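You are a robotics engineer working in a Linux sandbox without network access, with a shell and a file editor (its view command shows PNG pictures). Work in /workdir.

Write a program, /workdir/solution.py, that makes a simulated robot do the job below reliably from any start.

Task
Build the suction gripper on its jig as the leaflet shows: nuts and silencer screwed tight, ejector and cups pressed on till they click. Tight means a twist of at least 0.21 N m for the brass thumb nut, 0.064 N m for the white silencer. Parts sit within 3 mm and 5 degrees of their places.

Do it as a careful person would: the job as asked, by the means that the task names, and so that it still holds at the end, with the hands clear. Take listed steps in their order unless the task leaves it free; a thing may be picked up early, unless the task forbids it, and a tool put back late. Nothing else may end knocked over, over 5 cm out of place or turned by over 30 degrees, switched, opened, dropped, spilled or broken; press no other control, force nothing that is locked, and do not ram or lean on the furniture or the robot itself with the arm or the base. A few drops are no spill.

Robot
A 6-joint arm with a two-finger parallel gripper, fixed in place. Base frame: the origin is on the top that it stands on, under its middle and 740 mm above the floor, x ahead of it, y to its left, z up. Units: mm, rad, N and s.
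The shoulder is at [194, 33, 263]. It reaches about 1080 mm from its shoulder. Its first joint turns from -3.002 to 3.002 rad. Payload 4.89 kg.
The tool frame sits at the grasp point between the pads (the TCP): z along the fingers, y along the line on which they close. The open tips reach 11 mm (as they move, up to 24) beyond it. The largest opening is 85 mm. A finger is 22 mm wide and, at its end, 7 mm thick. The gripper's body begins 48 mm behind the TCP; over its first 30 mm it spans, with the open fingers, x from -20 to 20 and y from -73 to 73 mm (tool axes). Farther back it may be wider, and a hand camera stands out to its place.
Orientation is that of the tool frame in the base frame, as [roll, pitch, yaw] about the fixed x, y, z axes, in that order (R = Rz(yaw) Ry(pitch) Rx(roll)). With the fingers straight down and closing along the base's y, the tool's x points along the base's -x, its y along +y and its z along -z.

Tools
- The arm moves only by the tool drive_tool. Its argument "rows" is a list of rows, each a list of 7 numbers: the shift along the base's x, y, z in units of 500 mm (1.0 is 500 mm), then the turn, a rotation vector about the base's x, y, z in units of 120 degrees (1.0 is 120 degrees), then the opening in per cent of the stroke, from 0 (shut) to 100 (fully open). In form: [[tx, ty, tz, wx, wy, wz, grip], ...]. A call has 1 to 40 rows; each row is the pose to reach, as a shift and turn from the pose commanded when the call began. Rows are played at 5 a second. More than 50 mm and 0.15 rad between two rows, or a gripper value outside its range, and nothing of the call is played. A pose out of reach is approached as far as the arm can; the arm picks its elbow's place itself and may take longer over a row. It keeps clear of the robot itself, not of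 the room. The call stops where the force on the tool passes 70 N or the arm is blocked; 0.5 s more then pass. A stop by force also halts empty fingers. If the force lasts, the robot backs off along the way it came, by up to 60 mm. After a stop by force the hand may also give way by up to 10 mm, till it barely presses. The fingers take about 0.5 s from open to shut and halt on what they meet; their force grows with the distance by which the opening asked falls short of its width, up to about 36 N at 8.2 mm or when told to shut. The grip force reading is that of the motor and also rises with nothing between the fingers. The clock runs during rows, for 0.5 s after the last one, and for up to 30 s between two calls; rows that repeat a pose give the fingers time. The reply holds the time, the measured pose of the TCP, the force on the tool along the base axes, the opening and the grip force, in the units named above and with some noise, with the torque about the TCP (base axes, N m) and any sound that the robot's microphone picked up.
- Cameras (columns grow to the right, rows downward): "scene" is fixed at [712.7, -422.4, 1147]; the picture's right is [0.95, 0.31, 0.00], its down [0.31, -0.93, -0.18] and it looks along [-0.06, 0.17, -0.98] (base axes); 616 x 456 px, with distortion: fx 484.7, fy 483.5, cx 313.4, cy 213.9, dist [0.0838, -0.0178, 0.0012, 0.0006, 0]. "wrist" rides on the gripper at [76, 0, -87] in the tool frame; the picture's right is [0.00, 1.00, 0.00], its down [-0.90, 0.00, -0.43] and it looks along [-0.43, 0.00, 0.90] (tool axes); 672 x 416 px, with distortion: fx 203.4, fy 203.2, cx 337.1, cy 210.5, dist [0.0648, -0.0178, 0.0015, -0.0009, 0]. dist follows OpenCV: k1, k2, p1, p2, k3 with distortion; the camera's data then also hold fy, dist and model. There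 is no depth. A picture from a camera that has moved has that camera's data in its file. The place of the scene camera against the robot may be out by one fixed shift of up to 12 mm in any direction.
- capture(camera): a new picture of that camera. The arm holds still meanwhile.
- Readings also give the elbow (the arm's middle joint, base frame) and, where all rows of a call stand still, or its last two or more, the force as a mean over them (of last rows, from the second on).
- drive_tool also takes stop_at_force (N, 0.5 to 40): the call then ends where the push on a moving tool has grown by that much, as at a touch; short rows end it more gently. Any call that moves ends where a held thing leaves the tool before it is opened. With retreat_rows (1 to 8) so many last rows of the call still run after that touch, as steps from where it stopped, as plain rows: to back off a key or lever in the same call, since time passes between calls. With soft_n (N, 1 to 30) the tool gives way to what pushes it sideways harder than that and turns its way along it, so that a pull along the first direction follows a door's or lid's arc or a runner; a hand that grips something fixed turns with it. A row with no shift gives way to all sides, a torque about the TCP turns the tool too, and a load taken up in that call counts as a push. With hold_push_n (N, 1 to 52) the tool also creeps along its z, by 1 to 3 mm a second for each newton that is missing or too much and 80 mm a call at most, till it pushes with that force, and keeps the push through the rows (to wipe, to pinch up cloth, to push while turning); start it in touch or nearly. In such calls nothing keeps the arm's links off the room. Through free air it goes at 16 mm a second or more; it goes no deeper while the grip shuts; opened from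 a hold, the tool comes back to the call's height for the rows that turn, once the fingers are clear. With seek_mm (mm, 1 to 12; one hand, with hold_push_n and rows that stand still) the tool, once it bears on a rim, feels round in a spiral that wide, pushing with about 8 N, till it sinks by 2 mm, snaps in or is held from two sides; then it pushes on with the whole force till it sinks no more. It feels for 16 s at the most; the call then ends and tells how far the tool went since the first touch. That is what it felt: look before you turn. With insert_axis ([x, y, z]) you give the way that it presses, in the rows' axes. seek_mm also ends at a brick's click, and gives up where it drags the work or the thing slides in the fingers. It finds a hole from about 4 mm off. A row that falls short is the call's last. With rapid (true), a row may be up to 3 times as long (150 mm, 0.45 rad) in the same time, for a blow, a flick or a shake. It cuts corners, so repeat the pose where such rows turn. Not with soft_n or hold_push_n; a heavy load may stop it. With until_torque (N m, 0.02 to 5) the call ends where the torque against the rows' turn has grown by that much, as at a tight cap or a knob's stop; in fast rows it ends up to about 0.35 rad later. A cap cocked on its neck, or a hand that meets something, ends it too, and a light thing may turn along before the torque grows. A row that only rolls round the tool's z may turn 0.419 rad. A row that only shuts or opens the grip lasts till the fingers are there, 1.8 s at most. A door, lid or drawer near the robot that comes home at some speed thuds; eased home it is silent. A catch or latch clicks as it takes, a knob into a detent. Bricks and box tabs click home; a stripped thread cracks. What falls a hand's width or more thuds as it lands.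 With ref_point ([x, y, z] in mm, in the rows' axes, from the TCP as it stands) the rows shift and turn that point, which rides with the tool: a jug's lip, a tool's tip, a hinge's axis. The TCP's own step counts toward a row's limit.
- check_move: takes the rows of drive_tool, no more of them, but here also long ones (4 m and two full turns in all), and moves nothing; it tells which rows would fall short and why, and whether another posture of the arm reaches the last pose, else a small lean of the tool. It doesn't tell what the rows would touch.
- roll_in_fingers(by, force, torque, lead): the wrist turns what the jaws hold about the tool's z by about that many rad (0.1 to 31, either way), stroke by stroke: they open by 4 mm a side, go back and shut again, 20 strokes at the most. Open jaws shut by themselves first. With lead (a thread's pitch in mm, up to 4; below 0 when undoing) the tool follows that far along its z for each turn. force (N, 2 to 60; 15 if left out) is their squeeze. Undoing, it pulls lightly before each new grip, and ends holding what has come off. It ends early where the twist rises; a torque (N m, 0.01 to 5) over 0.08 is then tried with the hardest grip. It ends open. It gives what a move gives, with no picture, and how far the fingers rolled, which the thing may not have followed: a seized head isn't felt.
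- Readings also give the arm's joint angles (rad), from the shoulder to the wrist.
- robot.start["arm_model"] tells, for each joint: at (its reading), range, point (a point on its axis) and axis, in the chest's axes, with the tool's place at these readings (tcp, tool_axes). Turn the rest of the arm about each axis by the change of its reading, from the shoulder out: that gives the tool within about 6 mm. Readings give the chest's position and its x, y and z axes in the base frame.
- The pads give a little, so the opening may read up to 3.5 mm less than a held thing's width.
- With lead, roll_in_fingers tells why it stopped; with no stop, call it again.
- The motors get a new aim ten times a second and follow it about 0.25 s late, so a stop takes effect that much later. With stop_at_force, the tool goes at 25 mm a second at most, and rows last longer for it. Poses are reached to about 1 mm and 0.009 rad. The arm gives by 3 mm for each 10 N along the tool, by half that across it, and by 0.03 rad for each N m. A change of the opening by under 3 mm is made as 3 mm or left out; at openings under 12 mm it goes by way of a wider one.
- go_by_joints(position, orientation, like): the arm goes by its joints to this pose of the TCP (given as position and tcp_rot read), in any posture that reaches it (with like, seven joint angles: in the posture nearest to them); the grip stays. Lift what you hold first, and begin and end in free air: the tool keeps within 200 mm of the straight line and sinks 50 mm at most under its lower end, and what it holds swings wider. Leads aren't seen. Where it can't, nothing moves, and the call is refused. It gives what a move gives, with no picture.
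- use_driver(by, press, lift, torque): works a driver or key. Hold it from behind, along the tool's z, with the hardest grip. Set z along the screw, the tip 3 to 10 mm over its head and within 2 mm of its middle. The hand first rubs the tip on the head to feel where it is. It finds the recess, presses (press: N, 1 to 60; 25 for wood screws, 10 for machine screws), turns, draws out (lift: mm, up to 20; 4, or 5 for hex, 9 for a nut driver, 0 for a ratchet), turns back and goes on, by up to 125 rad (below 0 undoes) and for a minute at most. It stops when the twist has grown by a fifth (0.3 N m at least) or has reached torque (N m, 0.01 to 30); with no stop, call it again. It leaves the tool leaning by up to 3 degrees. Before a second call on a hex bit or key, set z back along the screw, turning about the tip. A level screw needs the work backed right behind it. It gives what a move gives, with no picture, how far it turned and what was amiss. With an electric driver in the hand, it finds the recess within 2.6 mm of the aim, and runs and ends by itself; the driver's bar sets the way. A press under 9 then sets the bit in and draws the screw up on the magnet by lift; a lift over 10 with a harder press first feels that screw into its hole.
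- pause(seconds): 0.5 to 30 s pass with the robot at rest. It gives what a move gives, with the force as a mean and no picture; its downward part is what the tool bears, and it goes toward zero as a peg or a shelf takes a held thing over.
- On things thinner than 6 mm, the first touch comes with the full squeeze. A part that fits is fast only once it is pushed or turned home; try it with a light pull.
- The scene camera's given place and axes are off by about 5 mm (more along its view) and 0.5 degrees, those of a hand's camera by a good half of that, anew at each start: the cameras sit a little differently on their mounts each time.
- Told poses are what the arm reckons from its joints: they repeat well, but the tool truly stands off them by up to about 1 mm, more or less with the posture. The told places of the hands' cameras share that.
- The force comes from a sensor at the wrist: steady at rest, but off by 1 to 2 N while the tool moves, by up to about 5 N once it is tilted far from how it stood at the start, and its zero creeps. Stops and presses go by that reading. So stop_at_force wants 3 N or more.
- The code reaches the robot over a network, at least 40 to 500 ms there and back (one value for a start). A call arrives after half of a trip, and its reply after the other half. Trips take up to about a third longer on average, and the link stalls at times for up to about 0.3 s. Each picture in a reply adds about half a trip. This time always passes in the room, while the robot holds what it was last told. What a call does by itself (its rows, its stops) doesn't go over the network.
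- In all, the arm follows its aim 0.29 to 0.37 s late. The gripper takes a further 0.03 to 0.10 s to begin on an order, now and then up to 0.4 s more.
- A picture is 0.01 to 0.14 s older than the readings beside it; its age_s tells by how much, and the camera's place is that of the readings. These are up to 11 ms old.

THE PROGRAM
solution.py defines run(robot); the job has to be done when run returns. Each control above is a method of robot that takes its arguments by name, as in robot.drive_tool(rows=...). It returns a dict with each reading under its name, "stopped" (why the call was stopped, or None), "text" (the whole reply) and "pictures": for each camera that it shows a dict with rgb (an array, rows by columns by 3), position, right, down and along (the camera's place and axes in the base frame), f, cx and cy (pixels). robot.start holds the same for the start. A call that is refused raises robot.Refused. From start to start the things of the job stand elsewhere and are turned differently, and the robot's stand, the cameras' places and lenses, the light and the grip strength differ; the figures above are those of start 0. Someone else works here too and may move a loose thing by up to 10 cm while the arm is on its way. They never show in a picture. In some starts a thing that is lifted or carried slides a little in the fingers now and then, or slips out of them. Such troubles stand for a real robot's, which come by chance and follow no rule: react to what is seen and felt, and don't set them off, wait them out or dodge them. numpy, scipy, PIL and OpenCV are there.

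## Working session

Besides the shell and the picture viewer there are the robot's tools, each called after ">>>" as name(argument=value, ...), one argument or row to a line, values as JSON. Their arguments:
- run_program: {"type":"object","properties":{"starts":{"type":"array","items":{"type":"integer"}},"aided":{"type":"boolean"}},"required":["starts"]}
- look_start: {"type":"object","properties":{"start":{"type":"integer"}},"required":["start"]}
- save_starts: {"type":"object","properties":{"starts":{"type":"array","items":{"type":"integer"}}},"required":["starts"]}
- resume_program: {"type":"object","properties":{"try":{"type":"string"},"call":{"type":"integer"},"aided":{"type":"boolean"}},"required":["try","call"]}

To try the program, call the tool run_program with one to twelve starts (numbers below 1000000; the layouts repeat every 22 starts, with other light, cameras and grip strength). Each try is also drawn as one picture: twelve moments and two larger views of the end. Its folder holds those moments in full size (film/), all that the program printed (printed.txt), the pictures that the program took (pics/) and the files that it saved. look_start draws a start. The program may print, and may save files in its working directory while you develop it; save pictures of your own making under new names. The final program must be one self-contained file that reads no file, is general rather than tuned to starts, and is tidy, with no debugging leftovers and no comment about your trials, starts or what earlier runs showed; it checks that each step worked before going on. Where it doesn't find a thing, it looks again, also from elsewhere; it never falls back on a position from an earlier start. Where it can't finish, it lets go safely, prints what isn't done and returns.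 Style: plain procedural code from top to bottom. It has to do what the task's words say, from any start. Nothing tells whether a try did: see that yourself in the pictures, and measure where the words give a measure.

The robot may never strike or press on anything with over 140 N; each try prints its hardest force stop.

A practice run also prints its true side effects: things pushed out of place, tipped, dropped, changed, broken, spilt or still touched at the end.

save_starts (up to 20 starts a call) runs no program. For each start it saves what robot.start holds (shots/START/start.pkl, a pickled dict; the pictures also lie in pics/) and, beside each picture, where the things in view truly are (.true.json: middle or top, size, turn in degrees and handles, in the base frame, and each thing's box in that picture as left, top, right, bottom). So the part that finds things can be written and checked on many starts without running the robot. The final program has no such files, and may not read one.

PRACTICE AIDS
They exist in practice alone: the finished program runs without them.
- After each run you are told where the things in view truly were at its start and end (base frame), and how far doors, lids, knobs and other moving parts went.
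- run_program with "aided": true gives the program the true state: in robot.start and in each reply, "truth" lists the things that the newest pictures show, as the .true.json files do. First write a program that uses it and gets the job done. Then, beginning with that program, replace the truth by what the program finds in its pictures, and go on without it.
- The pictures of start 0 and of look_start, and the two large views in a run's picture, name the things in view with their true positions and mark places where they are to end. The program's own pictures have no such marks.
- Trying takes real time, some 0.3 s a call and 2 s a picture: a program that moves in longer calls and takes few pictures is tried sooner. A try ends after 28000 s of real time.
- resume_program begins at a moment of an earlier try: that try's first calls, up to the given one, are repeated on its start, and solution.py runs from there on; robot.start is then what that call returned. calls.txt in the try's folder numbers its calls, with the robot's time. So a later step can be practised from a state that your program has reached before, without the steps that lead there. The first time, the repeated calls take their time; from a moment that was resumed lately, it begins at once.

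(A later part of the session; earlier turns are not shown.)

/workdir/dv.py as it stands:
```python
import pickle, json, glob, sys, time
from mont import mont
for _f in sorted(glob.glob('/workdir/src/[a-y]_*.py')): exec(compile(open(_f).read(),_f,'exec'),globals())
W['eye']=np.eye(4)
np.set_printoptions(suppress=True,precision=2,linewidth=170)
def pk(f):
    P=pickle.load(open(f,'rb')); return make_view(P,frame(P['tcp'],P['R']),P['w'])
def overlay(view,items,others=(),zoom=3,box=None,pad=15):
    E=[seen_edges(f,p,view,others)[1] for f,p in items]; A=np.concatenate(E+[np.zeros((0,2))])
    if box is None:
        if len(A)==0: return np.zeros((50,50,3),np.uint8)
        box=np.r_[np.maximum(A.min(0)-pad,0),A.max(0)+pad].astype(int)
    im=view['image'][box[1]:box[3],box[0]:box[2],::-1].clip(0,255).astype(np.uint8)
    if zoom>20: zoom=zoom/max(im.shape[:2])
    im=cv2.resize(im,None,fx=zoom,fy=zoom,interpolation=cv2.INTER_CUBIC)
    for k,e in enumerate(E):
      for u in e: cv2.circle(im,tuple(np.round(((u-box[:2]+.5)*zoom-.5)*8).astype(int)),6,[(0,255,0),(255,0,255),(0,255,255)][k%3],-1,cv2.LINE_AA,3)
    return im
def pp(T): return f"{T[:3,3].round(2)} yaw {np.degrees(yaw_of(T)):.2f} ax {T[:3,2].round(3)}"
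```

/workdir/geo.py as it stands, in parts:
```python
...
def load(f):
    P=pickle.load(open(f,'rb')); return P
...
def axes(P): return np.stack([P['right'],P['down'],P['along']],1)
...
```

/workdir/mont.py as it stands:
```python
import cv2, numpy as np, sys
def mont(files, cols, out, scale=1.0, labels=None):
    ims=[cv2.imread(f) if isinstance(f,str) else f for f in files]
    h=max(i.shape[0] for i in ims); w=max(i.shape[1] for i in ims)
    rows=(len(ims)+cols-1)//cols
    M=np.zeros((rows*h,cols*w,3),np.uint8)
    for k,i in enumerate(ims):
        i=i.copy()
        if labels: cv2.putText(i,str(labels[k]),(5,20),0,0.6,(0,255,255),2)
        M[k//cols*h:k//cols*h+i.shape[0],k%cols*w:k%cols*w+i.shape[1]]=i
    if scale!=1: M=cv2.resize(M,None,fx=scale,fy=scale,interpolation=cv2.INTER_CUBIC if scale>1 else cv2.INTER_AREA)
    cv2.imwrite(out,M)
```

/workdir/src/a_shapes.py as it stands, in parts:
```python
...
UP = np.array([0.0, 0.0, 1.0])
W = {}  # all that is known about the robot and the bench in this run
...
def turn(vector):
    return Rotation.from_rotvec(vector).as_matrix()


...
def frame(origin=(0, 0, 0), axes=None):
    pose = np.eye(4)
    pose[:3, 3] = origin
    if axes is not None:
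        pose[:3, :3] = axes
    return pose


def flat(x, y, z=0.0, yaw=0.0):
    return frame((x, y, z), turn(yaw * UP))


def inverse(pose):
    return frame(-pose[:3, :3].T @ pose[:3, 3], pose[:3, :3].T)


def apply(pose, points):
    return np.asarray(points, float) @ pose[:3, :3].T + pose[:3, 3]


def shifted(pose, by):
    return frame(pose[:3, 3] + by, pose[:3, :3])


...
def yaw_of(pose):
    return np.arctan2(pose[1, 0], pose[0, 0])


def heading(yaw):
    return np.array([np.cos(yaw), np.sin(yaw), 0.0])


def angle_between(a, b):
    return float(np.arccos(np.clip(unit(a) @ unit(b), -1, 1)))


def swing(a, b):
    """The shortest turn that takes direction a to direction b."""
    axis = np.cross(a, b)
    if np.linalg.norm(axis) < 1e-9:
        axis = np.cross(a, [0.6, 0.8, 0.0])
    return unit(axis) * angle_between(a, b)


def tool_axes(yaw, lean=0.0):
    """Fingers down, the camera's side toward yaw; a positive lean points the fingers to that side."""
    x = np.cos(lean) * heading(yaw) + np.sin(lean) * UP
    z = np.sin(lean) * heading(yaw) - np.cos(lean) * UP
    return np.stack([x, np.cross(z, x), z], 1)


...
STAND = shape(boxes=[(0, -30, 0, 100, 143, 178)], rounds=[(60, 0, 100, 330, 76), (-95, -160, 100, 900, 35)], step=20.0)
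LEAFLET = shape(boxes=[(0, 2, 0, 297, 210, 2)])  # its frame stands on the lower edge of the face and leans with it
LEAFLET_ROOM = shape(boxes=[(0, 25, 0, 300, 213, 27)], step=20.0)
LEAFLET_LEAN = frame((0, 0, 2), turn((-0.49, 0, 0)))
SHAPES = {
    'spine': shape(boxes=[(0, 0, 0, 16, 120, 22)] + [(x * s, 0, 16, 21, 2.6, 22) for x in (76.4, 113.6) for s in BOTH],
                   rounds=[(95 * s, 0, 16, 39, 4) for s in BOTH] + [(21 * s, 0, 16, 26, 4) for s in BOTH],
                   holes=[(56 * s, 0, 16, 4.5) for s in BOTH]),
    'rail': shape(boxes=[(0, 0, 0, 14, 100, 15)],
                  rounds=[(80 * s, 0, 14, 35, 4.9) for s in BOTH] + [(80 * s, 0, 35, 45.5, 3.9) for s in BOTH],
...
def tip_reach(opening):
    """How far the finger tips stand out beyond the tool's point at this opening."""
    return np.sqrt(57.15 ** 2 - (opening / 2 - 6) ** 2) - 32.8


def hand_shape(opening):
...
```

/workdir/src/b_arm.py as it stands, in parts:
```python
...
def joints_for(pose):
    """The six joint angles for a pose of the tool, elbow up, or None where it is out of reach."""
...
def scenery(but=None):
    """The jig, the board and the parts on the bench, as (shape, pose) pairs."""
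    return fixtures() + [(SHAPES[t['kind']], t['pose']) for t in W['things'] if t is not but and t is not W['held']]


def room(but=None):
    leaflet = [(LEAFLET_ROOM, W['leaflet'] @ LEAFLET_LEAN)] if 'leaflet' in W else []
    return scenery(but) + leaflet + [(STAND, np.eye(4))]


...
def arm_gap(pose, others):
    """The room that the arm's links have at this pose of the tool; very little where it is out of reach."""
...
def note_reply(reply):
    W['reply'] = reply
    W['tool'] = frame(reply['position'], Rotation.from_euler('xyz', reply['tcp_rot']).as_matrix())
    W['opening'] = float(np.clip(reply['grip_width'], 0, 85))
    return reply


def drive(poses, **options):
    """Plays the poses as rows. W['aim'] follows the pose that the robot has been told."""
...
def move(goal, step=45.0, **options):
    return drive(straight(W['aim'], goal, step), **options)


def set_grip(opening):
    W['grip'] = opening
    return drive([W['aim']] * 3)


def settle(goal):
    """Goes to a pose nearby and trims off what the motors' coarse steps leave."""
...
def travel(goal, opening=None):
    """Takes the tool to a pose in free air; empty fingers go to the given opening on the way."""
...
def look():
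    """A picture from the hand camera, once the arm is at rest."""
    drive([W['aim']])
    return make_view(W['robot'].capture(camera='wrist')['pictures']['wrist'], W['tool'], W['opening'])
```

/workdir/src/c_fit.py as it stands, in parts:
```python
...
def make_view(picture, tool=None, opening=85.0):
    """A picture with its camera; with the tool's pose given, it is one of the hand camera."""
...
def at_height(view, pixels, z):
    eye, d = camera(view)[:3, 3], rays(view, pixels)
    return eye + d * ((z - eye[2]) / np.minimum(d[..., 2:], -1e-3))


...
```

```bash
cd /workdir && cat tab.py; python3 - <<'E'
import json
d=json.load(open('shots/11/pics/000_scene.true.json'))
print(d.keys())
for t in d['things']: print(t)
d=json.load(open('shots/7/pics/000_scene.true.json'))
for t in d['things']: print(t)
E
cat t1.py t2.py; cat devlib.py e3.py; cat runs/005_start4/printed.txt | tail -30
```

```text
import json,pickle,numpy as np
for s in range(22):
    T={}
    for ss in (s,s+22):
        for c in ('scene','wrist'):
            try: d=json.load(open(f'shots/{ss}/pics/000_{c}.true.json'))
            except: continue
            if ss==s:
              for t in d['things']: T[(t['name'],tuple(t['centre']))]=t
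    st=pickle.load(open(f'shots/{s}/start.pkl','rb'))
    print('==',s,len(T),st['position'],st['tcp_rot'],st['arm_model']['point'][0], st['arm_model']['point'][1], st['chest position'])
    line=[]
    for k in sorted(T):
        t=T[k]
        nm=t['name'].split()[-1]
        line.append(f"{nm}({t['centre'][0]:.0f},{t['centre'][1]:.0f},{t['centre'][2]:.0f}"+(f" y{t['yaw']:.0f}" if nm in('spine','rail','ejector','silencer') else '')+(f" T{t['tilt']}" if t['tilt'] else '')+')')
    print(' '.join(line))
dict_keys(['time_s', 'things'])
{'name': 'gripper spine', 'centre': [395.0, -554.0, 20.0], 'size': [240.0, 44.0, 39.0], 'yaw': 169.0, 'tilt': 0, 'foot_top_z': [0.0, 39.0], 'box': [167, 207, 285, 263]}
{'name': 'black cup rail', 'centre': [299.0, -235.0, 23.0], 'size': [30.0, 200.0, 46.0], 'yaw': -168.0, 'tilt': 0, 'foot_top_z': [0.0, 46.0], 'box': [197, 47, 215, 134]}
{'name': 'yellow buffer sleeve', 'centre': [882.0, -475.0, 19.0], 'size': [21.0, 21.0, 22.0], 'yaw': -155.0, 'tilt': 0, 'foot_top_z': [8.0, 30.0], 'box': [459, 218, 472, 230]}
{'name': 'yellow buffer sleeve', 'centre': [780.0, -303.0, 19.0], 'size': [21.0, 21.0, 22.0], 'yaw': 92.0, 'tilt': 0, 'foot_top_z': [8.0, 30.0], 'box': [416, 134, 428, 147]}
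{'name': 'black cup rail', 'centre': [200.0, -324.0, 23.0], 'size': [30.0, 200.0, 46.0], 'yaw': -2.0, 'tilt': 0, 'foot_top_z': [0.0, 46.0], 'box': [135, 79, 171, 167]}
{'name': 'yellow buffer sleeve', 'centre': [569.0, -509.0, 11.0], 'size': [21.0, 21.0, 22.0], 'yaw': 154.0, 'tilt': 0, 'foot_top_z': [0.0, 22.0], 'box': [307, 217, 318, 229]}
{'name': 'yellow buffer sleeve', 'centre': [834.0, -437.0, 19.0], 'size': [21.0, 21.0, 22.0], 'yaw': 10.0, 'tilt': 0, 'foot_top_z': [8.0, 30.0], 'box': [436, 197, 449, 210]}
{'name': 'brass thumb nut', 'centre': [431.0, -303.0, 18.0], 'size': [30.0, 30.0, 16.0], 'yaw': -37.0, 'tilt': 0, 'foot_top_z': [10.0, 26.0], 'box': [253, 116, 267, 130]}
{'name': 'blue suction cup', 'centre': [894.0, -157.0, 17.0], 'size': [40.0, 40.0, 34.0], 'yaw': -2.0, 'tilt': 0, 'foot_top_z': [0.0, 34.0], 'box': [471, 72, 491, 91]}
{'name': 'blue suction cup', 'centre': [787.0, -531.0, 17.0], 'size': [40.0, 40.0, 34.0], 'yaw': -78.0, 'tilt': 0, 'foot_top_z': [0.0, 34.0], 'box': [408, 234, 428, 254]}
{'name': 'brass thumb nut', 'centre': [440.0, -405.0, 18.0], 'size': [30.0, 30.0, 16.0], 'yaw': -115.0, 'tilt': 0, 'foot_top_z': [10.0, 26.0], 'box': [250, 160, 265, 175]}
{'name': 'blue suction cup', 'centre': [700.0, -413.0, 25.0], 'size': [40.0, 40.0, 34.0], 'yaw': 133.0, 'tilt': 0, 'foot_top_z': [8.0, 42.0], 'box': [371, 173, 390, 192]}
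{'name': 'blue suction cup', 'centre': [680.0, -237.0, 17.0], 'size': [40.0, 40.0, 34.0], 'yaw': 150.0, 'tilt': 0, 'foot_top_z': [0.0, 34.0], 'box': [369, 96, 388, 115]}
{'name': 'red vacuum ejector', 'centre': [92.0, -354.0, 13.0], 'size': [68.0, 30.0, 26.0], 'yaw': -4.0, 'tilt': 0, 'foot_top_z': [0.0, 26.0], 'box': [80, 117, 120, 139]}
{'name': 'white silencer', 'centre': [582.0, -415.0, 21.0], 'size': [22.0, 22.0, 34.0], 'yaw': -144.0, 'tilt': 90, 'foot_top_z': [10.0, 32.0], 'box': [316, 173, 333, 186]}
{'name': 'leaflet', 'centre': [621.0, -93.0, 133.0], 'size': [420.0, 193.0, 265.0], 'yaw': 0.0, 'tilt': 0, 'foot_top_z': [0.0, 265.0], 'box': [257, -30, 483, 97]}
{'name': 'gripper spine', 'centre': [366.0, -319.0, 20.0], 'size': [240.0, 44.0, 39.0], 'yaw': -7.0, 'tilt': 0, 'foot_top_z': [0.0, 39.0], 'box': [124, 210, 244, 252]}
{'name': 'black cup rail', 'centre': [406.0, -109.0, 23.0], 'size': [30.0, 200.0, 46.0], 'yaw': -161.0, 'tilt': 0, 'foot_top_z': [0.0, 46.0], 'box': [206, 112, 232, 184]}
{'name': 'yellow buffer sleeve', 'centre': [814.0, -347.0, 11.0], 'size': [21.0, 21.0, 22.0], 'yaw': -67.0, 'tilt': 0, 'foot_top_z': [0.0, 22.0], 'box': [395, 249, 407, 261]}
{'name': 'yellow buffer sleeve', 'centre': [878.0, -367.0, 11.0], 'size': [21.0, 21.0, 22.0], 'yaw': 130.0, 'tilt': 0, 'foot_top_z': [0.0, 22.0], 'box': [426, 260, 438, 272]}
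{'name': 'black cup rail', 'centre': [308.0, -128.0, 23.0], 'size': [30.0, 200.0, 46.0], 'yaw': 8.0, 'tilt': 0, 'foot_top_z': [0.0, 46.0], 'box': [161, 104, 178, 191]}
{'name': 'yellow buffer sleeve', 'centre': [680.0, -354.0, 11.0], 'size': [21.0, 21.0, 22.0], 'yaw': 92.0, 'tilt': 0, 'foot_top_z': [0.0, 22.0], 'box': [329, 248, 340, 261]}
{'name': 'yellow buffer sleeve', 'centre': [752.0, -254.0, 10.0], 'size': [21.0, 21.0, 22.0], 'yaw': 105.0, 'tilt': 90, 'foot_top_z': [-4.0, 23.0], 'box': [365, 205, 377, 216]}
{'name': 'brass thumb nut', 'centre': [626.0, -311.0, 8.0], 'size': [30.0, 30.0, 16.0], 'yaw': 137.0, 'tilt': 0, 'foot_top_z': [0.0, 16.0], 'box': [302, 226, 317, 241]}
{'name': 'blue suction cup', 'centre': [764.0, -207.0, 24.0], 'size': [40.0, 40.0, 34.0], 'yaw': 61.0, 'tilt': 152, 'foot_top_z': [-4.0, 52.0], 'box': [371, 180, 390, 199]}
{'name': 'blue suction cup', 'centre': [823.0, -19.0, 17.0], 'size': [40.0, 40.0, 34.0], 'yaw': -47.0, 'tilt': 0, 'foot_top_z': [0.0, 34.0], 'box': [398, 99, 417, 118]}
{'name': 'brass thumb nut', 'centre': [886.0, -155.0, 16.0], 'size': [30.0, 30.0, 16.0], 'yaw': 145.0, 'tilt': 0, 'foot_top_z': [8.0, 24.0], 'box': [428, 161, 443, 176]}
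{'name': 'blue suction cup', 'centre': [654.0, -116.0, 27.0], 'size': [40.0, 40.0, 34.0], 'yaw': -113.0, 'tilt': 0, 'foot_top_z': [10.0, 44.0], 'box': [318, 134, 337, 152]}
{'name': 'blue suction cup', 'centre': [1008.0, -255.0, 25.0], 'size': [40.0, 40.0, 34.0], 'yaw': 56.0, 'tilt': 0, 'foot_top_z': [8.0, 42.0], 'box': [489, 203, 510, 222]}
{'name': 'red vacuum ejector', 'centre': [204.0, -85.0, 13.0], 'size': [68.0, 30.0, 26.0], 'yaw': 25.0, 'tilt': 0, 'foot_top_z': [0.0, 26.0], 'box': [104, 111, 142, 138]}
{'name': 'white silencer', 'centre': [1079.0, 4.0, 11.0], 'size': [22.0, 22.0, 34.0], 'yaw': 58.0, 'tilt': 90, 'foot_top_z': [-4.0, 26.0], 'box': [513, 99, 531, 114]}
from dv import *
V={n.split('/')[-1][:-4]:pk(n) for n in glob.glob('runs/004_start4/*.pkl')}
t=time.time()
jig,s=calibrate(flat(552,-307,0,0.02),[V['jig'+k] for k in 'ADE']); print(pp(jig),s,W['eye'][:3,3],turn_of(W['eye'][:3,:3])*100,time.time()-t)
W['eye']=np.eye(4)
jig,s=calibrate(flat(552,-307,0,0.02),[V['jig'+k] for k in 'ABCDEF']); print(pp(jig),s,W['eye'][:3,3],turn_of(W['eye'][:3,:3])*100,time.time()-t)
for k in 'ABCDEF': T,s=fit(JIG,jig,[V['jig'+k]],LYING); print(k,pp(T),s)
ims=[overlay(V['jigD'],[(JIG,jig)],zoom=600),overlay(V['jigE'],[(JIG,jig)],zoom=600)]
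for kind,T0,names in (('spine',flat(279,-470,0,.11),['spA','spB','spD']),('rail',flat(276,-294,0,1.58),['rlA','rlB','ejA']),('ejector',flat(211,-331,0,2.1),['ejA','ejB','ejC','rlA']),
   ('nut',flat(821,-396,8),['nutA','nutB','silA']),('sleeve',flat(801,-451,8),['nutA','nutB','brd']),('cup',flat(853,-161,0),['cupA','cupB']),
   ('silencer',frame([747,-394,19],turn(swing(UP,heading(np.radians(-73)))))@frame([0,0,-17]),['silA','nutA','nutB'])):
    t=time.time(); T,s=fit(SHAPES[kind],T0,[V[n] for n in names],LOOSE); print(kind,pp(T),round(s,2),time.time()-t)
    for n in names: T1,s=fit(SHAPES[kind],T,[V[n]],(30,30,30,.002,.002,.1)); print('    ',n,pp(T1),round(s,2))
    ims+=[overlay(V[n],[(SHAPES[kind],T)],zoom=600 if kind in('spine','rail') else 300) for n in names[:2]]
mont(ims[:6],3,'v/a.png'); mont(ims[6:],5,'v/b.png')
from dv import *
import kin
rng=np.random.default_rng(0)
for i in range(5):
    q=rng.uniform(JOINT_LOW,JOINT_HIGH)*[.3,.5,.7,.6,1,1]; T=arm_at(q)[0]; print(q,joints_for(T))
print(joints_for(frame([287.6, -361.1, 270.4],Rotation.from_euler('xyz',[-3.14, 0.001, -3.14]).as_matrix())))
print(joints_for(frame([560.9, -468.8, 80.3],Rotation.from_euler('xyz',[-3.141, -0.002, -2.142]).as_matrix())))
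W['eye']=frame([1.35,1.17,1.73],turn(np.array([-0.19,0.35,-0.46])/100))
V=[pk(f'runs/003_start4/leaf{i}.pkl') for i in range(12)]
T0=flat(458,5,0,np.radians(7))@flat(0,-96)@LEAFLET_LEAN
for ii in ([1,2,3],[5,6,7],[9,10,11]):
    T,s=fit(LEAFLET,T0,[V[i] for i in ii],LOOSE,spreads=(10,8,6)+COARSE); print(pp(T),s,np.degrees(np.arccos(T[2,2])))
T,s=fit(LEAFLET,T0,V[1:4],LOOSE,spreads=(10,8,6)+COARSE)
xr,yr=(-220,220),(-10,310)
import geo
def ortho(v):
    xs=np.arange(xr[0],xr[1],.5); ys=np.arange(yr[1],yr[0],-.5)
    X=apply(T,np.stack(np.broadcast_arrays(xs[None],0,ys[:,None]),-1))
    return geo.grid(sample(v['image'],project(v,X))[...,::-1].clip(0,255).astype(np.uint8),xr,yr,.5,20)
mont([ortho(V[1]),ortho(V[2])],2,'v/a.png')
import numpy as np, time, pickle, os, cv2
from scipy.spatial.transform import Rotation as Rot
S={}
def pose(r): return np.array(r['position'],float), Rot.from_euler('xyz',r['tcp_rot']).as_matrix()
def down(yaw):
    # tool x (camera side) points along yaw
    c,s=np.cos(yaw),np.sin(yaw)
    return np.array([[c,s,0],[s,-c,0],[0,0,-1.]])
def rv(v): return Rot.from_rotvec(v).as_matrix()
def init(robot):
    S['robot']=robot; S['r']=robot.start; S['g']=100; S['n']=0
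def show(tag,r):
    print(tag,'t',r['clock'],'p',r['position'],'rot',r['tcp_rot'],'F',r['force'],'T',r['torque'],'w',r['grip_width'],r['finger_force'],'stop',r['stopped'])
def go(p=None,R=None,g=None,step=45,rstep=0.14,hold=0,tag='go',**kw):
    p0,R0=pose(S['r'])
    p=p0 if p is None else np.array(p,float); R=R0 if R is None else R
    if g is not None: S['g']=g
    w=Rot.from_matrix(R@R0.T).as_rotvec(); d=p-p0
    n=int(max(1,np.ceil(np.linalg.norm(d)/step),np.ceil(np.linalg.norm(w)/rstep)))
    rows=[list(d*k/n/500)+list(w*k/n/np.radians(120))+[S['g']] for k in range(1,n+1)]
    rows+= [rows[-1]]*hold
    r=S['robot'].drive_tool(rows=[[float(x) for x in q] for q in rows],**kw); S['r']=r
    show(tag,r)
    return r
def cap(name,cam='wrist'):
    r=S['robot'].capture(camera=cam)
    P=dict(r['pictures'][cam]); 
    p,R=pose(S['r']); P['tcp']=p; P['R']=R; P['w']=S['r']['grip_width']
    pickle.dump(P,open(f'{name}.pkl','wb'))
    cv2.imwrite(f'{name}.png',P['rgb'][...,::-1])
    return P
def raw(d,w=(0,0,0),g=None,n=1,hold=0,tag='raw',**kw):
    if g is not None: S['g']=g
    rows=[[float(x) for x in list(np.array(d)*k/n/500)+list(np.array(w)*k/n/np.radians(120))+[S['g']]] for k in range(1,n+1)]
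    r=S['robot'].drive_tool(rows=rows+[rows[-1]]*hold,**kw); S['r']=r; show(tag,r); return r
def leaf():
    r=S['robot'].capture(camera='scene'); print('   leaf',[(t['centre'],t['yaw']) for t in r['truth'] if t['name']=='leaflet'])
def run(robot):
    init(robot); Y=np.pi
    go([700,-150,380]); go([720,-180,100],down(Y))
    for i in range(4): go([720,-180,100],down(Y),tag='corr')
    for i in range(3): raw([0,0,0],tag='zero')
    for i in range(6): raw([0.3,0,0],tag='+.3x')
    for i in range(4): raw([-0.3,0,0],hold=2,tag='-.3x')
    for i in range(4): raw([0,0,0],[0.003,0,0],tag='+.003rx')
    for i in range(3): raw([0,0,-5],tag='-5z')
    show('pause',robot.pause(seconds=1))
    for g in (100,70,50,35,24,0):
        go([720,-180,45],down(Y),g=g,hold=3); cap(f'fing{g}')
        r=raw([0,0,-40],n=8,stop_at_force=4,tag=f'touch{g}')
        show('pause',robot.pause(seconds=0.5))
    go([720,-180,150],down(Y),g=100); cap('sc0','scene')
    go([700,-250,120],down(Y+1.57)); cap('sc1','scene')
    go([700,-250,120],down(Y+1.57)@rv([0,1.0,0])); cap('sc2','scene')
    go([700,-250,120],down(Y+1.57)); leaf()
    for x in (560,500,450,400,350,300,250,200):
        go([x,-470,80],down(Y+1.0)); print(S['r']['joint angles']); leaf()
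pause t 56.2 p [720.0, -180.3, 24.0] rot [3.142, -0.002, -3.135] F [-0.1, 0.7, 0.5] T [-0.12, -0.03, 0.01] w 0.0 19.9 stop None
go t 57.5 p [720.0, -179.9, 149.9] rot [-3.14, 0.005, -3.142] F [0.4, 0.2, -1.3] T [-0.04, 0.05, 0.0] w 85.2 0.0 stop None
go t 60.7 p [700.2, -249.5, 119.9] rot [-3.14, -0.003, -1.574] F [0.6, 0.7, 0.4] T [-0.11, 0.07, 0.03] w 85.2 0.1 stop None
go t 63.1 p [700.3, -249.8, 120.2] rot [-3.136, -0.995, -1.576] F [-0.4, 2.4, -0.4] T [-0.2, -0.07, 0.08] w 85.2 0.0 stop None
go t 65.5 p [699.4, -250.7, 119.9] rot [3.138, -0.003, -1.571] F [0.5, 0.3, 0.2] T [-0.05, 0.06, 0.02] w 85.2 0.0 stop None
   leaf []
go t 68.4 p [560.9, -468.8, 80.3] rot [-3.141, -0.002, -2.142] F [-0.4, 0.7, -0.2] T [-0.11, -0.06, -0.01] w 85.2 0.1 stop None
[-0.948, 0.719, 0.0, 1.58, 2.3, 1.573, -1.95]
   leaf []
go t 70.4 p [499.4, -470.5, 80.0] rot [-3.141, -0.002, -2.142] F [0.6, 0.7, -0.1] T [-0.08, 0.07, 0.0] w 85.2 0.1 stop None
[-1.03, 0.646, 0.0, 1.723, 2.37, 1.573, -2.03]
   leaf []
go t 71.6 p [450.2, -470.6, 79.9] rot [3.14, 0.005, -2.141] F [0.7, 0.9, -0.3] T [-0.12, 0.11, 0.02] w 85.2 0.1 stop None
[-1.101, 0.592, 0.0, 1.824, 2.412, 1.567, -2.101]
   leaf [([466.0, -12.0, 133.0], 12.0)]
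go t 72.8 p [399.4, -469.7, 79.6] rot [-3.137, 0.0, -2.14] F [0.4, 0.3, 0.0] T [-0.04, 0.07, 0.0] w 85.2 0.1 stop None
[-1.18, 0.539, 0.0, 1.929, 2.471, 1.567, -2.182]
   leaf [([466.0, -18.0, 133.0], 13.0)]
go t 74.0 p [349.9, -469.9, 79.9] rot [3.139, -0.007, -2.141] F [-0.1, -0.4, -0.8] T [0.08, -0.01, 0.01] w 85.2 0.1 stop None
[-1.26, 0.496, 0.0, 2.007, 2.506, 1.578, -2.26]
   leaf []
go t 75.2 p [301.0, -470.6, 80.1] rot [3.14, 0.005, -2.14] F [0.3, 0.6, 0.1] T [-0.08, 0.02, 0.02] w 85.2 0.1 stop None
[-1.356, 0.459, 0.0, 2.073, 2.525, 1.569, -2.356]
   leaf []
go t 76.4 p [249.9, -470.0, 79.7] rot [-3.138, 0.0, -2.14] F [-0.1, 0.9, -0.1] T [-0.11, -0.04, 0.0] w 85.2 0.0 stop None
[-1.456, 0.424, 0.0, 2.143, 2.567, 1.567, -2.457]
   leaf []
go t 77.6 p [199.6, -469.6, 80.6] rot [3.138, 0.0, -2.14] F [0.5, 0.6, -0.4] T [-0.07, 0.06, -0.01] w 85.2 0.1 stop None
[-1.559, 0.396, 0.0, 2.187, 2.581, 1.573, -2.559]
   leaf []
```

>>> look_start(
  start=11,
)

```text
clock: 0.0
position: [343.1, -371.8, 309.4]
tcp_rot: [-3.14, 0.0, -3.14]
force: [0.0, 0.0, 0.0]
torque: [0.0, 0.0, 0.0]
grip_width: 85.3
finger_force: 0.1
joint angles: [-1.21, -0.047, 0.0, 1.972, 1.927, 1.571, -1.211]
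elbow: [59.9, 21.0, 687.9]
chest position: [-0.1, -0.1, 263.0]
chest axes: [[1.0, 0.0, 0.0], [0.0, 1.0, 0.0], [0.0, 0.0, 1.0]]
pictures: runs/006_start11/pics/000_scene.png, runs/006_start11/pics/000_wrist.png
```

View /workdir/runs/006_start11/pics/000_scene.png

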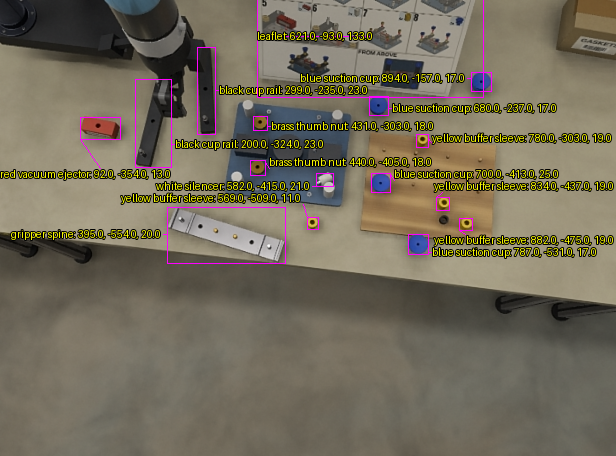

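View /workdir/runs/006_start11/pics/000_wrist.png

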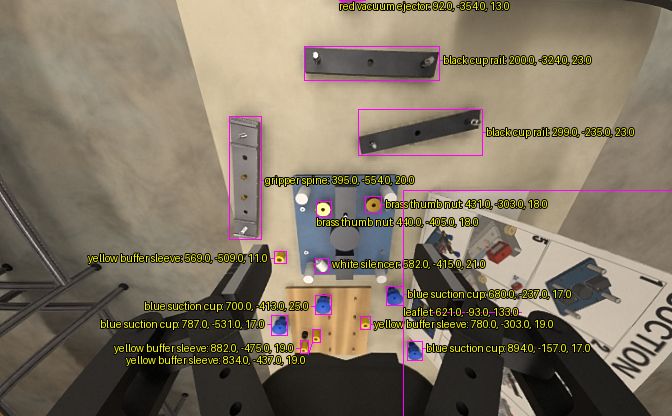

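```bash
cd /workdir && python3 - <<'E'
import pickle
st=pickle.load(open('shots/11/start.pkl','rb'))
print(st.keys())
for k,v in st['arm_model'].items(): print(k,v)
print(st['text'])
E
python3 tab.py | cut -c1-420
```

```text
dict_keys(['stopped', 'text', 'clock', 'position', 'tcp_rot', 'force', 'torque', 'grip_width', 'finger_force', 'joint angles', 'elbow', 'chest position', 'chest axes', 'pictures', 'arm_model'])
at [-1.21039, -0.0466, 0.0, 1.97292, 1.92719, 1.57132, -1.21143]
range [[-2.96706, 2.96706], [-1.65806, 1.95477], [0.0, 0.0], [0.03491, 2.86234], [-1.15192, 4.76475], [-2.96706, 2.96706], [-3.05433, 3.05433]]
point [[60.0, 0.0, 0.0], [189.1, 48.7, 0.0], [189.1, 48.7, 0.0], [59.6, 21.0, 424.6], [189.2, -322.9, 288.2], [308.0, -278.1, 288.2], [343.3, -371.8, 188.3]]
axis [[0.0, 0.0, 1.0], [0.9357, 0.3527, 0.0], [0.0, 0.0, 0.0], [0.9357, 0.3527, 0.0], [-0.9357, -0.3527, 0.0], [-0.3527, 0.9357, -0.0009], [-0.0002, -0.0011, -1.0]]
slides [False, False, False, False, False, False, False]
tcp [343.2, -371.9, 46.2]
tool_axes [[-1.0, -0.001, 0.0002], [-0.001, 1.0, -0.0011], [-0.0002, -0.0011, -1.0]]
clock: 0.0
position: [343.1, -371.8, 309.4]
tcp_rot: [-3.14, 0.0, -3.14]
force: [0.0, 0.0, 0.0]
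torque: [0.0, 0.0, 0.0]
grip_width: 85.3
finger_force: 0.1
joint angles: [-1.21, -0.047, 0.0, 1.972, 1.927, 1.571, -1.211]
elbow: [59.9, 21.0, 687.9]
chest position: [-0.1, -0.1, 263.0]
chest axes: [[1.0, 0.0, 0.0], [0.0, 1.0, 0.0], [0.0, 0.0, 1.0]]
== 0 15 [287.6, -361.1, 270.4] [-3.14, 0.001, -3.14] [60.0, 0.0, 0.0] [193.9, 33.2, 0.0] [0.1, 0.0, 262.9]
rail(311,-90,23 y4) rail(411,-86,23 y155) cup(528,35,17) cup(688,-287,17) cup(830,-143,25) cup(934,45,17) nut(706,6,10 T16) nut(814,26,8) spine(269,-267,20 y6) ejector(197,-116,13 y25) silencer(857,-7,11 y122 T90) sleeve(789,-69,19) sleeve(874,-284,11) sleeve(903,-221,19) sleeve(1065,-18,11)
== 1 16 [621.4, 136.7, 352.9] [3.141, 0.002, -3.141] [60.0, 0.0, 0.0] [59.4, 138.0, 0.0] [-0.0, 0.0, 262.9]
rail(198,-290,23 y-5) rail(339,-270,23 y-43) cup(678,-299,25) cup(780,-385,25) cup(849,-225,17) cup(989,-287,17) nut(419,-401,18) nut(784,-554,8) spine(258,-500,20 y-179) leaflet(472,-41,133) ejector(479,-561,13 y3) silencer(768,-253,11 y-29 T90) sleeve(451,-203,11) sleeve(483,-402,21) sleeve(685,-234,11) sleeve(993,-466,11)
== 2 16 [485.0, 29.1, 297.0] [3.14, 0.0, -3.14] [60.0, 0.0, 0.0] [94.5, 133.6, 0.0] [-0.2, -0.2, 262.9]
rail(319,70,23 y-3) rail(463,-5,23 y7) cup(690,-195,17) cup(799,-141,17) cup(937,109,17) cup(1086,-194,17) nut(919,-167,12 T47) nut(977,-200,8) spine(493,-191,20 y-163) leaflet(639,298,133) ejector(376,-30,13 y96) silencer(708,-76,21 y96 T90) sleeve(684,123,11) sleeve(821,-201,11) sleeve(883,-4,19) sleeve(1017,-71,19)
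== 3 15 [416.5, -400.8, 290.1] [-3.142, 0.0, -3.14] [60.0, 0.0, 0.0] [182.8, 63.0, 0.0] [-0.0, 0.0, 263.0]
rail(246,-212,23 y2) rail(304,-247,23 y-3) cup(768,-161,17) cup(791,-274,25) cup(820,-469,17) cup(1019,-287,17) nut(653,-453,8) nut(680,-135,8) spine(236,-405,20 y8) ejector(171,-258,13 y100) silencer(937,-110,11 y-71 T90) sleeve(504,-219,21) sleeve(546,-296,21) sleeve(819,-404,19) sleeve(892,-468,11)
== 4 16 [608.5, 18.7, 355.4] [-3.141, 0.0, 3.14] [60.0, 0.0, 0.0] [89.1, 134.9, 0.0] [0.1, -0.1, 263.0]
rail(275,-295,23 y0) rail(364,-248,23 y154) cup(603,-386,27) cup(852,-160,17) cup(941,-139,17) cup(953,-320,25) nut(525,-366,18) nut(820,-397,16) spine(278,-471,20 y7) leaflet(458,5,133) ejector(210,-330,13 y120) silencer(747,-394,19 y17 T90) sleeve(517,-221,21) sleeve(674,-273,21) sleeve(800,-450,19) sleeve(884,-527,11)
== 5 15 [419.3, -408.7, 275.1] [-3.141, 0.0, -3.14] [60.0, 0.0, 0.0] [182.9, 62.7, 0.0] [-0.1, -0.1, 262.9]
rail(273,-26,23 y1) rail(355,-18,23 y16) cup(725,-269,17) cup(727,90,17) cup(832,130,17) cup(1045,-79,17) nut(498,-223,8) nut(757,-200,16) spine(232,-224,20 y-16) ejector(173,-51,13 y-97) silencer(851,-249,11 y109 T90) sleeve(562,-228,11) sleeve(639,-202,11) sleeve(664,79,11) sleeve(688,33,11)
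== 6 15 [511.0, -122.8, 263.8] [3.142, 0.0, 3.141] [60.0, 0.0, 0.0] [132.9, 117.2, 0.0] [0.1, -0.0, 263.0]
rail(239,-61,23 y-163) rail(328,0,23 y38) cup(648,201,17) cup(704,44,17) cup(790,197,25) cup(825,282,25) nut(566,181,18) nut(752,332,16) spine(440,-247,20 y48) ejector(439,-111,13 y-17) silencer(908,166,11 y-125 T90) sleeve(596,457,11) sleeve(744,436,11) sleeve(896,441,11) sleeve(934,270,19)
== 7 15 [480.4, -229.3, 357.9] [-3.14, 0.0, 3.141] [60.0, 0.0, 0.0] [157.2, 97.9, 0.0] [0.1, 0.1, 262.9]
rail(308,-128,23 y8) rail(406,-109,23 y-161) cup(654,-116,27) cup(764,-207,24 T152) cup(823,-19,17) cup(1008,-255,25) nut(626,-311,8) nut(886,-155,16) spine(366,-319,20 y-7) ejector(204,-85,13 y25) silencer(1079,4,11 y58 T90) sleeve(680,-354,11) sleeve(752,-254,10 T90) sleeve(814,-347,11) sleeve(878,-367,11)
== 8 16 [408.1, -254.3, 309.0] [-3.141, 0.0, 3.14] [60.0, 0.0, 0.0] [172.0, 80.6, 0.0] [-0.1, -0.1, 262.9]
rail(265,-179,23 y-25) rail(481,-424,23 y-112) cup(627,-132,17) cup(740,-138,17) cup(850,-126,17) cup(926,-360,25) nut(760,-297,16) nut(940,-178,8) spine(221,-404,20 y2) leaflet(487,58,133) ejector(221,-334,13 y160) silencer(1007,-224,11 y62 T90) sleeve(678,-440,19) sleeve(805,-442,19) sleeve(822,-314,19) sleeve(873,-339,19)
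== 9 15 [173.5, -584.0, 285.7] [3.142, -0.001, 3.14] [60.0, 0.0, 0.0] [197.9, -4.9, 0.0] [0.1, 0.2, 263.1]
rail(208,-323,23 y-2) rail(314,-293,23 y-19) cup(639,-464,17) cup(651,-552,17) cup(758,-226,17) cup(920,-400,25) nut(646,-279,8) nut(832,-347,16) spine(179,-518,20 y-6) ejector(127,-446,13 y14) silencer(532,-405,21 y126 T90) sleeve(564,-508,11) sleeve(580,-410,21) sleeve(899,-549,11) sleeve(1039,-354,11)
== 10 16 [462.2, -15.3, 323.6] [-3.14, 0.002, -3.141] [60.0, 0.0, 0.0] [110.9, 128.3, 0.0] [0.0, -0.0, 263.3]
rail(338,-5,23 y5) rail(425,31,23 y-14) cup(806,-250,17) cup(913,-245,17) cup(956,114,17) cup(978,-91,25) nut(629,-209,8) nut(743,84,8) spine(351,-221,20 y4) leaflet(604,268,133) ejector(235,-69,13 y-26) silencer(690,-98,21 y-150 T90) sleeve(444,-163,10 T90) sleeve(726,-243,11) sleeve(948,-4,19) sleeve(1085,-124,10 T90)
== 11 16 [343.1, -371.8, 309.4] [-3.14, 0.0, -3.14] [60.0, 0.0, 0.0] [189.1, 48.7, 0.0] [-0.1, -0.1, 263.0]
rail(200,-324,23 y-2) rail(299,-235,23 y-168) cup(680,-237,17) cup(700,-413,25) cup(787,-531,17) cup(894,-157,17) nut(431,-303,18) nut(440,-405,18) spine(395,-554,20 y169) leaflet(621,-93,133) ejector(92,-354,13 y-4) silencer(582,-415,21 y-144 T90) sleeve(569,-509,11) sleeve(780,-303,19) sleeve(834,-437,19) sleeve(882,-475,19)
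== 12 16 [501.1, 64.8, 350.8] [3.142, 0.0, 3.142] [60.0, 0.0, 0.0] [81.9, 136.2, 0.0] [-0.0, 0.0, 263.1]
rail(201,-241,23 y0) rail(271,-317,23 y0) cup(581,-453,17) cup(644,-407,25) cup(649,-210,17) cup(858,-415,25) nut(390,-465,8) nut(404,-251,18) spine(208,-485,20 y-10) leaflet(463,-44,133) ejector(38,-238,13 y-38) silencer(501,-518,11 y-32 T90) sleeve(493,-459,11) sleeve(639,-515,11) sleeve(843,-173,11) sleeve(877,-344,19)
== 13 16 [429.2, 108.7, 274.1] [-3.141, 0.0, -3.142] [60.0, 0.0, 0.0] [69.6, 137.7, 0.0] [0.0, -0.2, 263.0]
rail(366,-70,23 y171) rail(456,-51,23 y-2) cup(703,-295,17) cup(818,39,17) cup(826,-105,25) cup(934,-4,17) nut(869,-306,8) nut(1077,-216,16) spine(381,-267,20 y-17) leaflet(666,221,133) ejector(277,-115,13 y-14) silencer(1101,-132,12 y80 T94) sleeve(614,-319,11) sleeve(723,-154,21) sleeve(723,-70,21) sleeve(928,-304,11)
== 14 15 [146.0, -512.5, 357.1] [3.141, 0.0, 3.141] [60.0, 0.0, 0.0] [197.4, -13.1, 0.0] [0.1, -0.1, 263.0]
rail(207,-347,23 y-2) rail(306,-295,23 y-15) cup(484,-311,27) cup(555,-543,17) cup(637,-422,17) cup(852,-484,25) nut(743,-518,12 T46) nut(828,-555,8) spine(238,-536,20 y1) ejector(134,-299,13 y-13) silencer(859,-272,11 y-54 T90) sleeve(649,-344,10 T90) sleeve(754,-211,11) sleeve(805,-355,19) sleeve(892,-405,19)
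== 15 16 [386.3, 446.6, 287.7] [-3.141, -0.002, -3.141] [60.0, 0.0, 0.0] [-28.4, 106.0, 0.0] [-0.1, 0.2, 262.9]
rail(125,241,23 y42) rail(139,339,23 y49) cup(330,603,17) cup(404,518,27) cup(750,544,17) cup(834,632,17) nut(453,689,8) nut(530,587,16) spine(334,150,20 y34) leaflet(185,714,133) ejector(40,177,13 y41) silencer(598,592,19 y35 T90) sleeve(311,425,21) sleeve(547,638,19) sleeve(552,775,11) sleeve(679,473,11)
== 16 16 [621.5, 138.2, 353.4] [-3.141, 0.002, -3.14] [60.0, 0.0, 0.0] [59.0, 138.0, 0.0] [0.0, 0.0, 263.1]
rail(179,-237,23 y5) rail(253,-301,23 y-175) cup(452,-179,17) cup(454,-386,27) cup(618,-172,17) cup(1002,-377,17) nut(701,-174,8) nut(773,-331,16) spine(204,-496,20 y5) leaflet(456,-21,133) ejector(96,-280,13 y4) silencer(772,-255,19 y-133 T90) sleeve(306,-342,10 T90) sleeve(480,-273,21) sleeve(568,-487,11) sleeve(944,-266,11)
== 17 16 [454.6, 211.2, 341.2] [3.141, 0.002, 3.142] [60.0, 0.0, 0.0] [34.3, 135.6, 0.0] [-0.1, 0.0, 262.9]
rail(276,-138,23 y-2) rail(361,-100,23 y6) cup(480,-311,17) cup(648,-279,17) cup(764,-40,17) cup(833,-60,17) nut(857,-180,16) nut(1023,-124,8) spine(305,-301,20 y-8) leaflet(656,136,133) ejector(181,-65,13 y6) silencer(653,-349,11 y92 T90) sleeve(725,-99,19) sleeve(741,-359,11) sleeve(867,-245,19) sleeve(875,-357,11)
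== 18 16 [513.3, -106.7, 319.6] [-3.141, 0.0, -3.142] [60.0, 0.0, 0.0] [128.9, 119.6, 0.0] [-0.0, 0.1, 263.0]
rail(375,-53,23 y-6) rail(579,-237,23 y92) cup(695,-153,17 T54) cup(749,82,17) cup(858,-275,17 T180) cup(900,-108,25) nut(720,-269,8) nut(812,107,8) spine(253,-233,20 y9) leaflet(478,194,133) ejector(307,-116,13 y-91) silencer(979,-190,19 y-15 T90) sleeve(688,-7,11) sleeve(772,-265,11) sleeve(899,-272,11) sleeve(961,-268,11)
== 19 15 [428.8, -200.7, 264.0] [-3.141, 0.0, 3.141] [60.0, 0.0, 0.0] [161.2, 93.8, 0.0] [0.0, -0.1, 263.0]
rail(417,6,23 y57) rail(432,97,23 y-135) cup(566,194,27) cup(915,219,17) cup(938,358,25) cup(969,540,17) nut(688,187,18) nut(760,552,8) spine(502,-158,20 y59) ejector(324,-104,13 y52) silencer(762,44,11 y-101 T90) sleeve(669,51,10 T90) sleeve(764,187,21) sleeve(794,126,11) sleeve(856,139,11)
== 20 16 [602.4, 172.9, 296.7] [-3.142, 0.0, 3.14] [60.0, 0.0, 0.0] [50.2, 137.7, 0.0] [0.1, 0.1, 263.2]
rail(291,-152,23 y24) rail(368,-44,23 y-133) cup(529,96,27) cup(616,-53,17) cup(711,216,25) cup(782,1,17) nut(577,-146,8) nut(899,130,8) spine(412,-296,20 y51) leaflet(352,299,133) ejector(490,-310,13 y47) silencer(848,32,11 y-80 T90) sleeve(641,369,11) sleeve(756,133,19) sleeve(791,319,19) sleeve(985,336,11)
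== 21 16 [512.3, 40.9, 259.4] [3.141, 0.0, 3.141] [60.0, 0.0, 0.0] [88.6, 135.0, 0.0] [-0.1, 0.0, 263.1]
rail(319,185,23 y-22) rail(418,117,23 y-9) cup(538,-1,27) cup(615,86,27) cup(951,18,25) cup(1014,-106,25) nut(718,-158,8) nut(820,159,8) spine(396,-129,20 y161) leaflet(692,315,133) ejector(186,106,13 y29) silencer(760,-30,11 y-170 T90) sleeve(614,-134,11) sleeve(786,-154,11) sleeve(838,-14,19) sleeve(1076,147,11)
```

```bash
cd /workdir && python3 - <<'E'
s=open('src/a_shapes.py').read()
s=s.replace("boxes=[(0, 2, 0, 297, 210, 2)]","boxes=[(0, 2, 0, 303, 210, 2)]").replace("turn((-0.49, 0, 0))","turn((-0.525, 0, 0))")
open('src/a_shapes.py','w').write(s)
E
cat > src/e_grip.py <<'E'
# ---------------------------------------------------------------- gripping

GRIPS = {  # width between the pads, height of the gripped point on the part's axis, its depth behind the finger tips
    'spine': (44, 10, 6.5), 'rail': (30, 10, 3.5), 'ejector': (30, 15, 8), 'nut': (29.5, 10.5, 6),
    'silencer': (22, 21, 8), 'sleeve': (21, 11, 6), 'cup': (40, 24, 10)}
ROUND = ('nut', 'silencer', 'sleeve', 'cup')
HOVER = 50.0


def tilt_of(pose):
    return angle_between(pose[:3, 2], UP)


def lowest(kind, pose):
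    return apply(pose, SHAPES[kind]['points'])[:, 2].min()


def grip_pose(kind, pose, axes):
    """The tool's pose for a grip with these axes, no deeper than keeps the pads off what the part rests on."""
    width, height, depth = GRIPS[kind]
    point = apply(pose, (0, 0, height))
    depth = min(depth, (point[2] - lowest(kind, pose) - 2.0 - 11 * abs(axes[2, 0])) / -axes[2, 2])
    return frame(point - axes[:, 2] * (tip_reach(width) - depth), axes)


def hand_gap(tool, openings, others):
    """The room that the hand has at this pose, and on its way straight down to it."""
    points = apply(tool, np.concatenate([hand_shape(opening)['points'] for opening in openings]))
    return min(gap(points + rise * UP, others, enough=8.0) for rise in (0, 20)), points[:, 2].min()


def reachable(tool, others):
    return min(arm_gap(tool, others), arm_gap(shifted(tool, HOVER * UP), others)) > 4


def wrist_cost(tool):
    """Small for poses that are near the present one and well inside the wrist's range."""
    q = joints_for(tool)
    return 0.1 * abs(q[5] - joints_for(W['aim'])[5]) + max(0, abs(q[5]) - 2.2)


def best_grip(thing, yaws, leans):
    """The grip with the most room among these yaws and leans, the first leans preferred; None if none is clear."""
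    kind, others, best = thing['kind'], room(thing), (-np.inf, None)
    width = GRIPS[kind][0]
    for lean in leans:
        for yaw in yaws:
            tool = grip_pose(kind, thing['pose'], tool_axes(yaw, lean))
            if reachable(tool, others):
                space, height = hand_gap(tool, (width, width + 12), others)
                score = min(space, 6) - wrist_cost(tool) - 5 * abs(lean - leans[0])
                if min(space, height) > 1 and score > best[0]:
                    best = score, tool
        if best[0] > 4 - 5 * abs(lean - leans[0]):
            break
    return best[1]
E
cat > devfoot.py <<'E'


# ================= dev harness
import pickle, time, traceback, os
np.set_printoptions(suppress=True, precision=2, linewidth=200)
def pp(T): return f"{T[:3,3].round(2)} yaw {np.degrees(yaw_of(T)):.2f} ax {T[:3,2].round(3)}"
KIND={'spine':'spine','rail':'rail','ejector':'ejector','nut':'nut','silencer':'silencer','sleeve':'sleeve','cup':'cup'}
class Spy:
    def __init__(s, robot, n=0): s.r=robot; s.n=n; s.start=robot.start; s.Refused=robot.Refused; s.truth=robot.start.get('truth'); s.verbose=True
    def __getattr__(s, name):
        def call(**kw):
            r=getattr(s.r,name)(**kw); s.n+=1
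            if name=='capture':
                s.truth=r.get('truth')
                P=dict(r['pictures'][kw['camera']]); P['tcp']=W['tool'][:3,3]; P['R']=W['tool'][:3,:3]; P['w']=W['opening']; P['truth']=s.truth; P['camera']=kw['camera']
                P['state']={k:v for k,v in W.items() if k in('jig','board','leaflet','eye','things','held','in_hand')}
                pickle.dump(P,open(f'v{s.n:03d}.pkl','wb'))
                print(f'   #{s.n} capture',kw['camera'])
            elif s.verbose and 'position' in r:
                o={k:v for k,v in kw.items() if k!='rows'}
                t=r['text']; extra=[l[:260] for l in t.split('\n') if l.split(':')[0] not in('clock','position','tcp_rot','force','torque','grip_width','finger_force','joint angles','elbow','chest position','chest axes','truth',"joints allow a turn about the tool's z of")]
                print(f"   #{s.n} {name[:5]} {len(kw.get('rows',[]))} {o or ''} t{r['clock']} p{r['position']} F{r['force']} T{r['torque']} w{r['grip_width']}/{r['finger_force']}",*extra,{k:r[k] for k in r if k not in('stopped','text','clock','position','tcp_rot','force','torque','grip_width','finger_force','joint angles','elbow','chest position','chest axes','truth','pictures',"joints allow a turn about the tool's z of")} or '')
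            return r
        return call
def checkpoint(name):
    S={k:v for k,v in W.items() if k!='robot'}; S['_n']=W['robot'].n
    pickle.dump(S,open(f'ck_{name}.pkl','wb')); print('== checkpoint',name,'call',W['robot'].n)
def restore(robot,path):
    S=pickle.load(open(path,'rb')); W.update(S); W['robot']=Spy(robot,S['_n']); note_reply(robot.start)
def begin(robot):
    W.update(robot=Spy(robot),eye=np.eye(4),held=None,things=[],grip=85.0); note_reply(robot.start); W['aim']=W['tool']
def truths(kind=None):
    return [t for t in W['robot'].truth or [] if kind is None or t['name'].endswith(kind)]
def tell(kind,near=None):
    for t in truths(kind):
        if near is None or np.linalg.norm(np.array(t['centre'][:2])-near[:2])<60: print('      truth',kind,t['centre'],t['yaw'],t['tilt'],t['foot_top_z'])
def seed(truth):
    for t in truth:
        k=t['name'].split()[-1]; c=np.array(t['centre'],float); yaw=np.radians(t['yaw'])
        if k=='leaflet': W['leaflet']=flat(c[0],c[1],0,yaw)@flat(0,-96); continue
        if k not in SHAPES or any(x['kind']==k and np.linalg.norm(apply(x['pose'],SHAPES[k]['middle'])-c)<8 for x in W['things']): continue
        if t['tilt']<5: pose=flat(c[0],c[1],t['foot_top_z'][0],yaw+(np.pi/2 if k=='rail' else 0))
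        else: pose=frame(c,turn(swing(UP,heading(yaw-np.pi/2))*t['tilt']/90))@frame(-SHAPES[k]['middle'])
        W['things'].append({'kind':k,'pose':pose})
E
cat > mk.sh <<'E'
#!/bin/bash
# dev build: src + dev harness + experiment
cd /workdir; (for f in src/[a-z]_*.py; do cat $f; echo; echo; done; cat devfoot.py; cat "$@") > solution.py
E
cat > x1.py <<'E'
def thing(kind,near=None):
    c=[t for t in W['things'] if t['kind']==kind and not t.get('placed')]
    return min(c,key=lambda t:np.linalg.norm(t['pose'][:2,3]-(near if near is not None else W['jig'][:2,3])))
def xpick(t,yaws=None,leans=(0,)):
    k=t['kind']; w=GRIPS[k][0]
    if yaws is None: yaws=np.arange(24)*np.pi/12 if k in ROUND else yaw_of(t['pose'])+np.array([0,np.pi])
    g=best_grip(t,yaws,leans); print('PICK',k,pp(t['pose']),'grip',pp(g))
    travel(shifted(g,HOVER*UP),w+12); v=look()
    p,s=fit(SHAPES[k],t['pose'],[v],LYING,scenery(t)); print('  fit',pp(p),s); tell(k,p[:3,3])
    g=(shifted(g,apply(p,(0,0,GRIPS[k][1]))-apply(t['pose'],(0,0,GRIPS[k][1]))) if k in ROUND and tilt_of(p)<.1 else p@inverse(t['pose'])@g); t['pose']=p
    settle(shifted(g,20*UP)); move(shifted(W['aim'],-20*UP),step=8,stop_at_force=6); print('  at',pp(W['tool']),'want',pp(g))
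    set_grip(0); W['held']=t; W['in_hand']=inverse(W['tool'])@p
    move(shifted(W['aim'],HOVER*UP),step=20); xhand()
def xhand(v=None):
    v=v or look(); t=W['held']; k=t['kind']
    p,s=fit(SHAPES[k],W['tool']@W['in_hand'],[v],(3,3,3,.03,.05,.03),axes=W['tool'][:3,:3]); print('  inhand was',pp(W['in_hand']),'fit',pp(inverse(W['tool'])@p),s,'world',pp(p)); tell(k,p[:3,3])
    W['in_hand'][1,3]=0 if k in ROUND and False else W['in_hand'][1,3]
    return v
def xgoal(goal,yaws):
    k=W['held']['kind']; w=GRIPS[k][0]; best=(-99,None)
    ih=W['in_hand']
    for y in yaws:
        part=goal@flat(0,0,0,y); tool=part@inverse(ih)
        if reachable(tool,room()):
            sp,h=hand_gap(tool,(w,w+10),room()); sc=min(sp,6)-wrist_cost(tool)
            if sc>best[0]: best=sc,part
    print('  goal score',best[0]); return best[1]
def xput(goal,yaws,entry,base=None):
    t=W['held']; k=t['kind']
    part=xgoal(goal,yaws); print('PUT',k,pp(part))
    travel(shifted(part@inverse(W['in_hand']),(entry+30)*UP)); v=xhand()
    if base is not None:
        form,pose=base
        p,s=fit(form,pose,[v],LYING,[o for o in scenery() if o[1] is not pose]+[(SHAPES[k],W['tool']@W['in_hand'])],FINE); print('  base',pp(pose),'->',pp(p),s)
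        part=p@inverse(pose)@part
    tool=part@inverse(W['in_hand'])
    settle(shifted(tool,(entry+4)*UP)); print('  off',pp(inverse(part)@W['tool']@W['in_hand']))
    move(shifted(W['aim'],-(entry+6)*UP),step=4,stop_at_force=5); print('  end',pp(inverse(part)@W['tool']@W['in_hand']))
    return part
def xseek(part,force=10,mm=4):
    drive([W['aim']]*3,hold_push_n=force,seek_mm=mm); print('  seek end',pp(inverse(part)@W['tool']@W['in_hand']))
def xrelease():
    t=W['held']; k=t['kind']; t['pose']=W['tool']@W['in_hand']
    set_grip(GRIPS[k][0]+10); W['held']=None
    move(shifted(W['aim'],HOVER*UP),step=20); v=look()
    p,s=fit(SHAPES[k],t['pose'],[v],(5,5,2,.02,.02,.1),scenery(t)); print('  released',pp(t['pose']),'fit',pp(p),s); tell(k,p[:3,3]); t['pose']=p
ALL=np.arange(24)*np.pi/12; TWO=(0,np.pi)
E
cat > x2.py <<'E'
def run(robot):
    begin(robot); seed(robot.start['truth']); W['jig']=flat(506,-362,0,np.radians(11)); 
    views=[]
    for yaw,lean in ((np.pi,0),(-1.3,0.2),(0.3,-0.1)):
        R=tool_axes(yaw,lean); travel(frame(W['jig'][:3,3]+[0,0,30]-130*R[:,2],R)); views.append(look())
    checkpoint('views')
E
python3 - <<'E'
from dv import *
st=pickle.load(open('shots/11/start.pkl','rb'))
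v=make_view(st['pictures']['scene'])
for px in ((247,104),(338,114),(236,177),(329,187)): print(at_height(v,np.array(px,float),56))
for px in ((372,134),(496,143),(361,231),(490,245)): print(at_height(v,np.array(px,float),8))
E
```

```text
[ 413.24 -279.35   56.  ]
[ 606.27 -278.85   56.  ]
[ 414.21 -441.5    56.  ]
[ 605.56 -440.03   56.  ]
[ 684.56 -295.5     8.  ]
[ 950.28 -285.75    8.  ]
[ 682.39 -513.32    8.  ]
[ 948.21 -510.78    8.  ]
```

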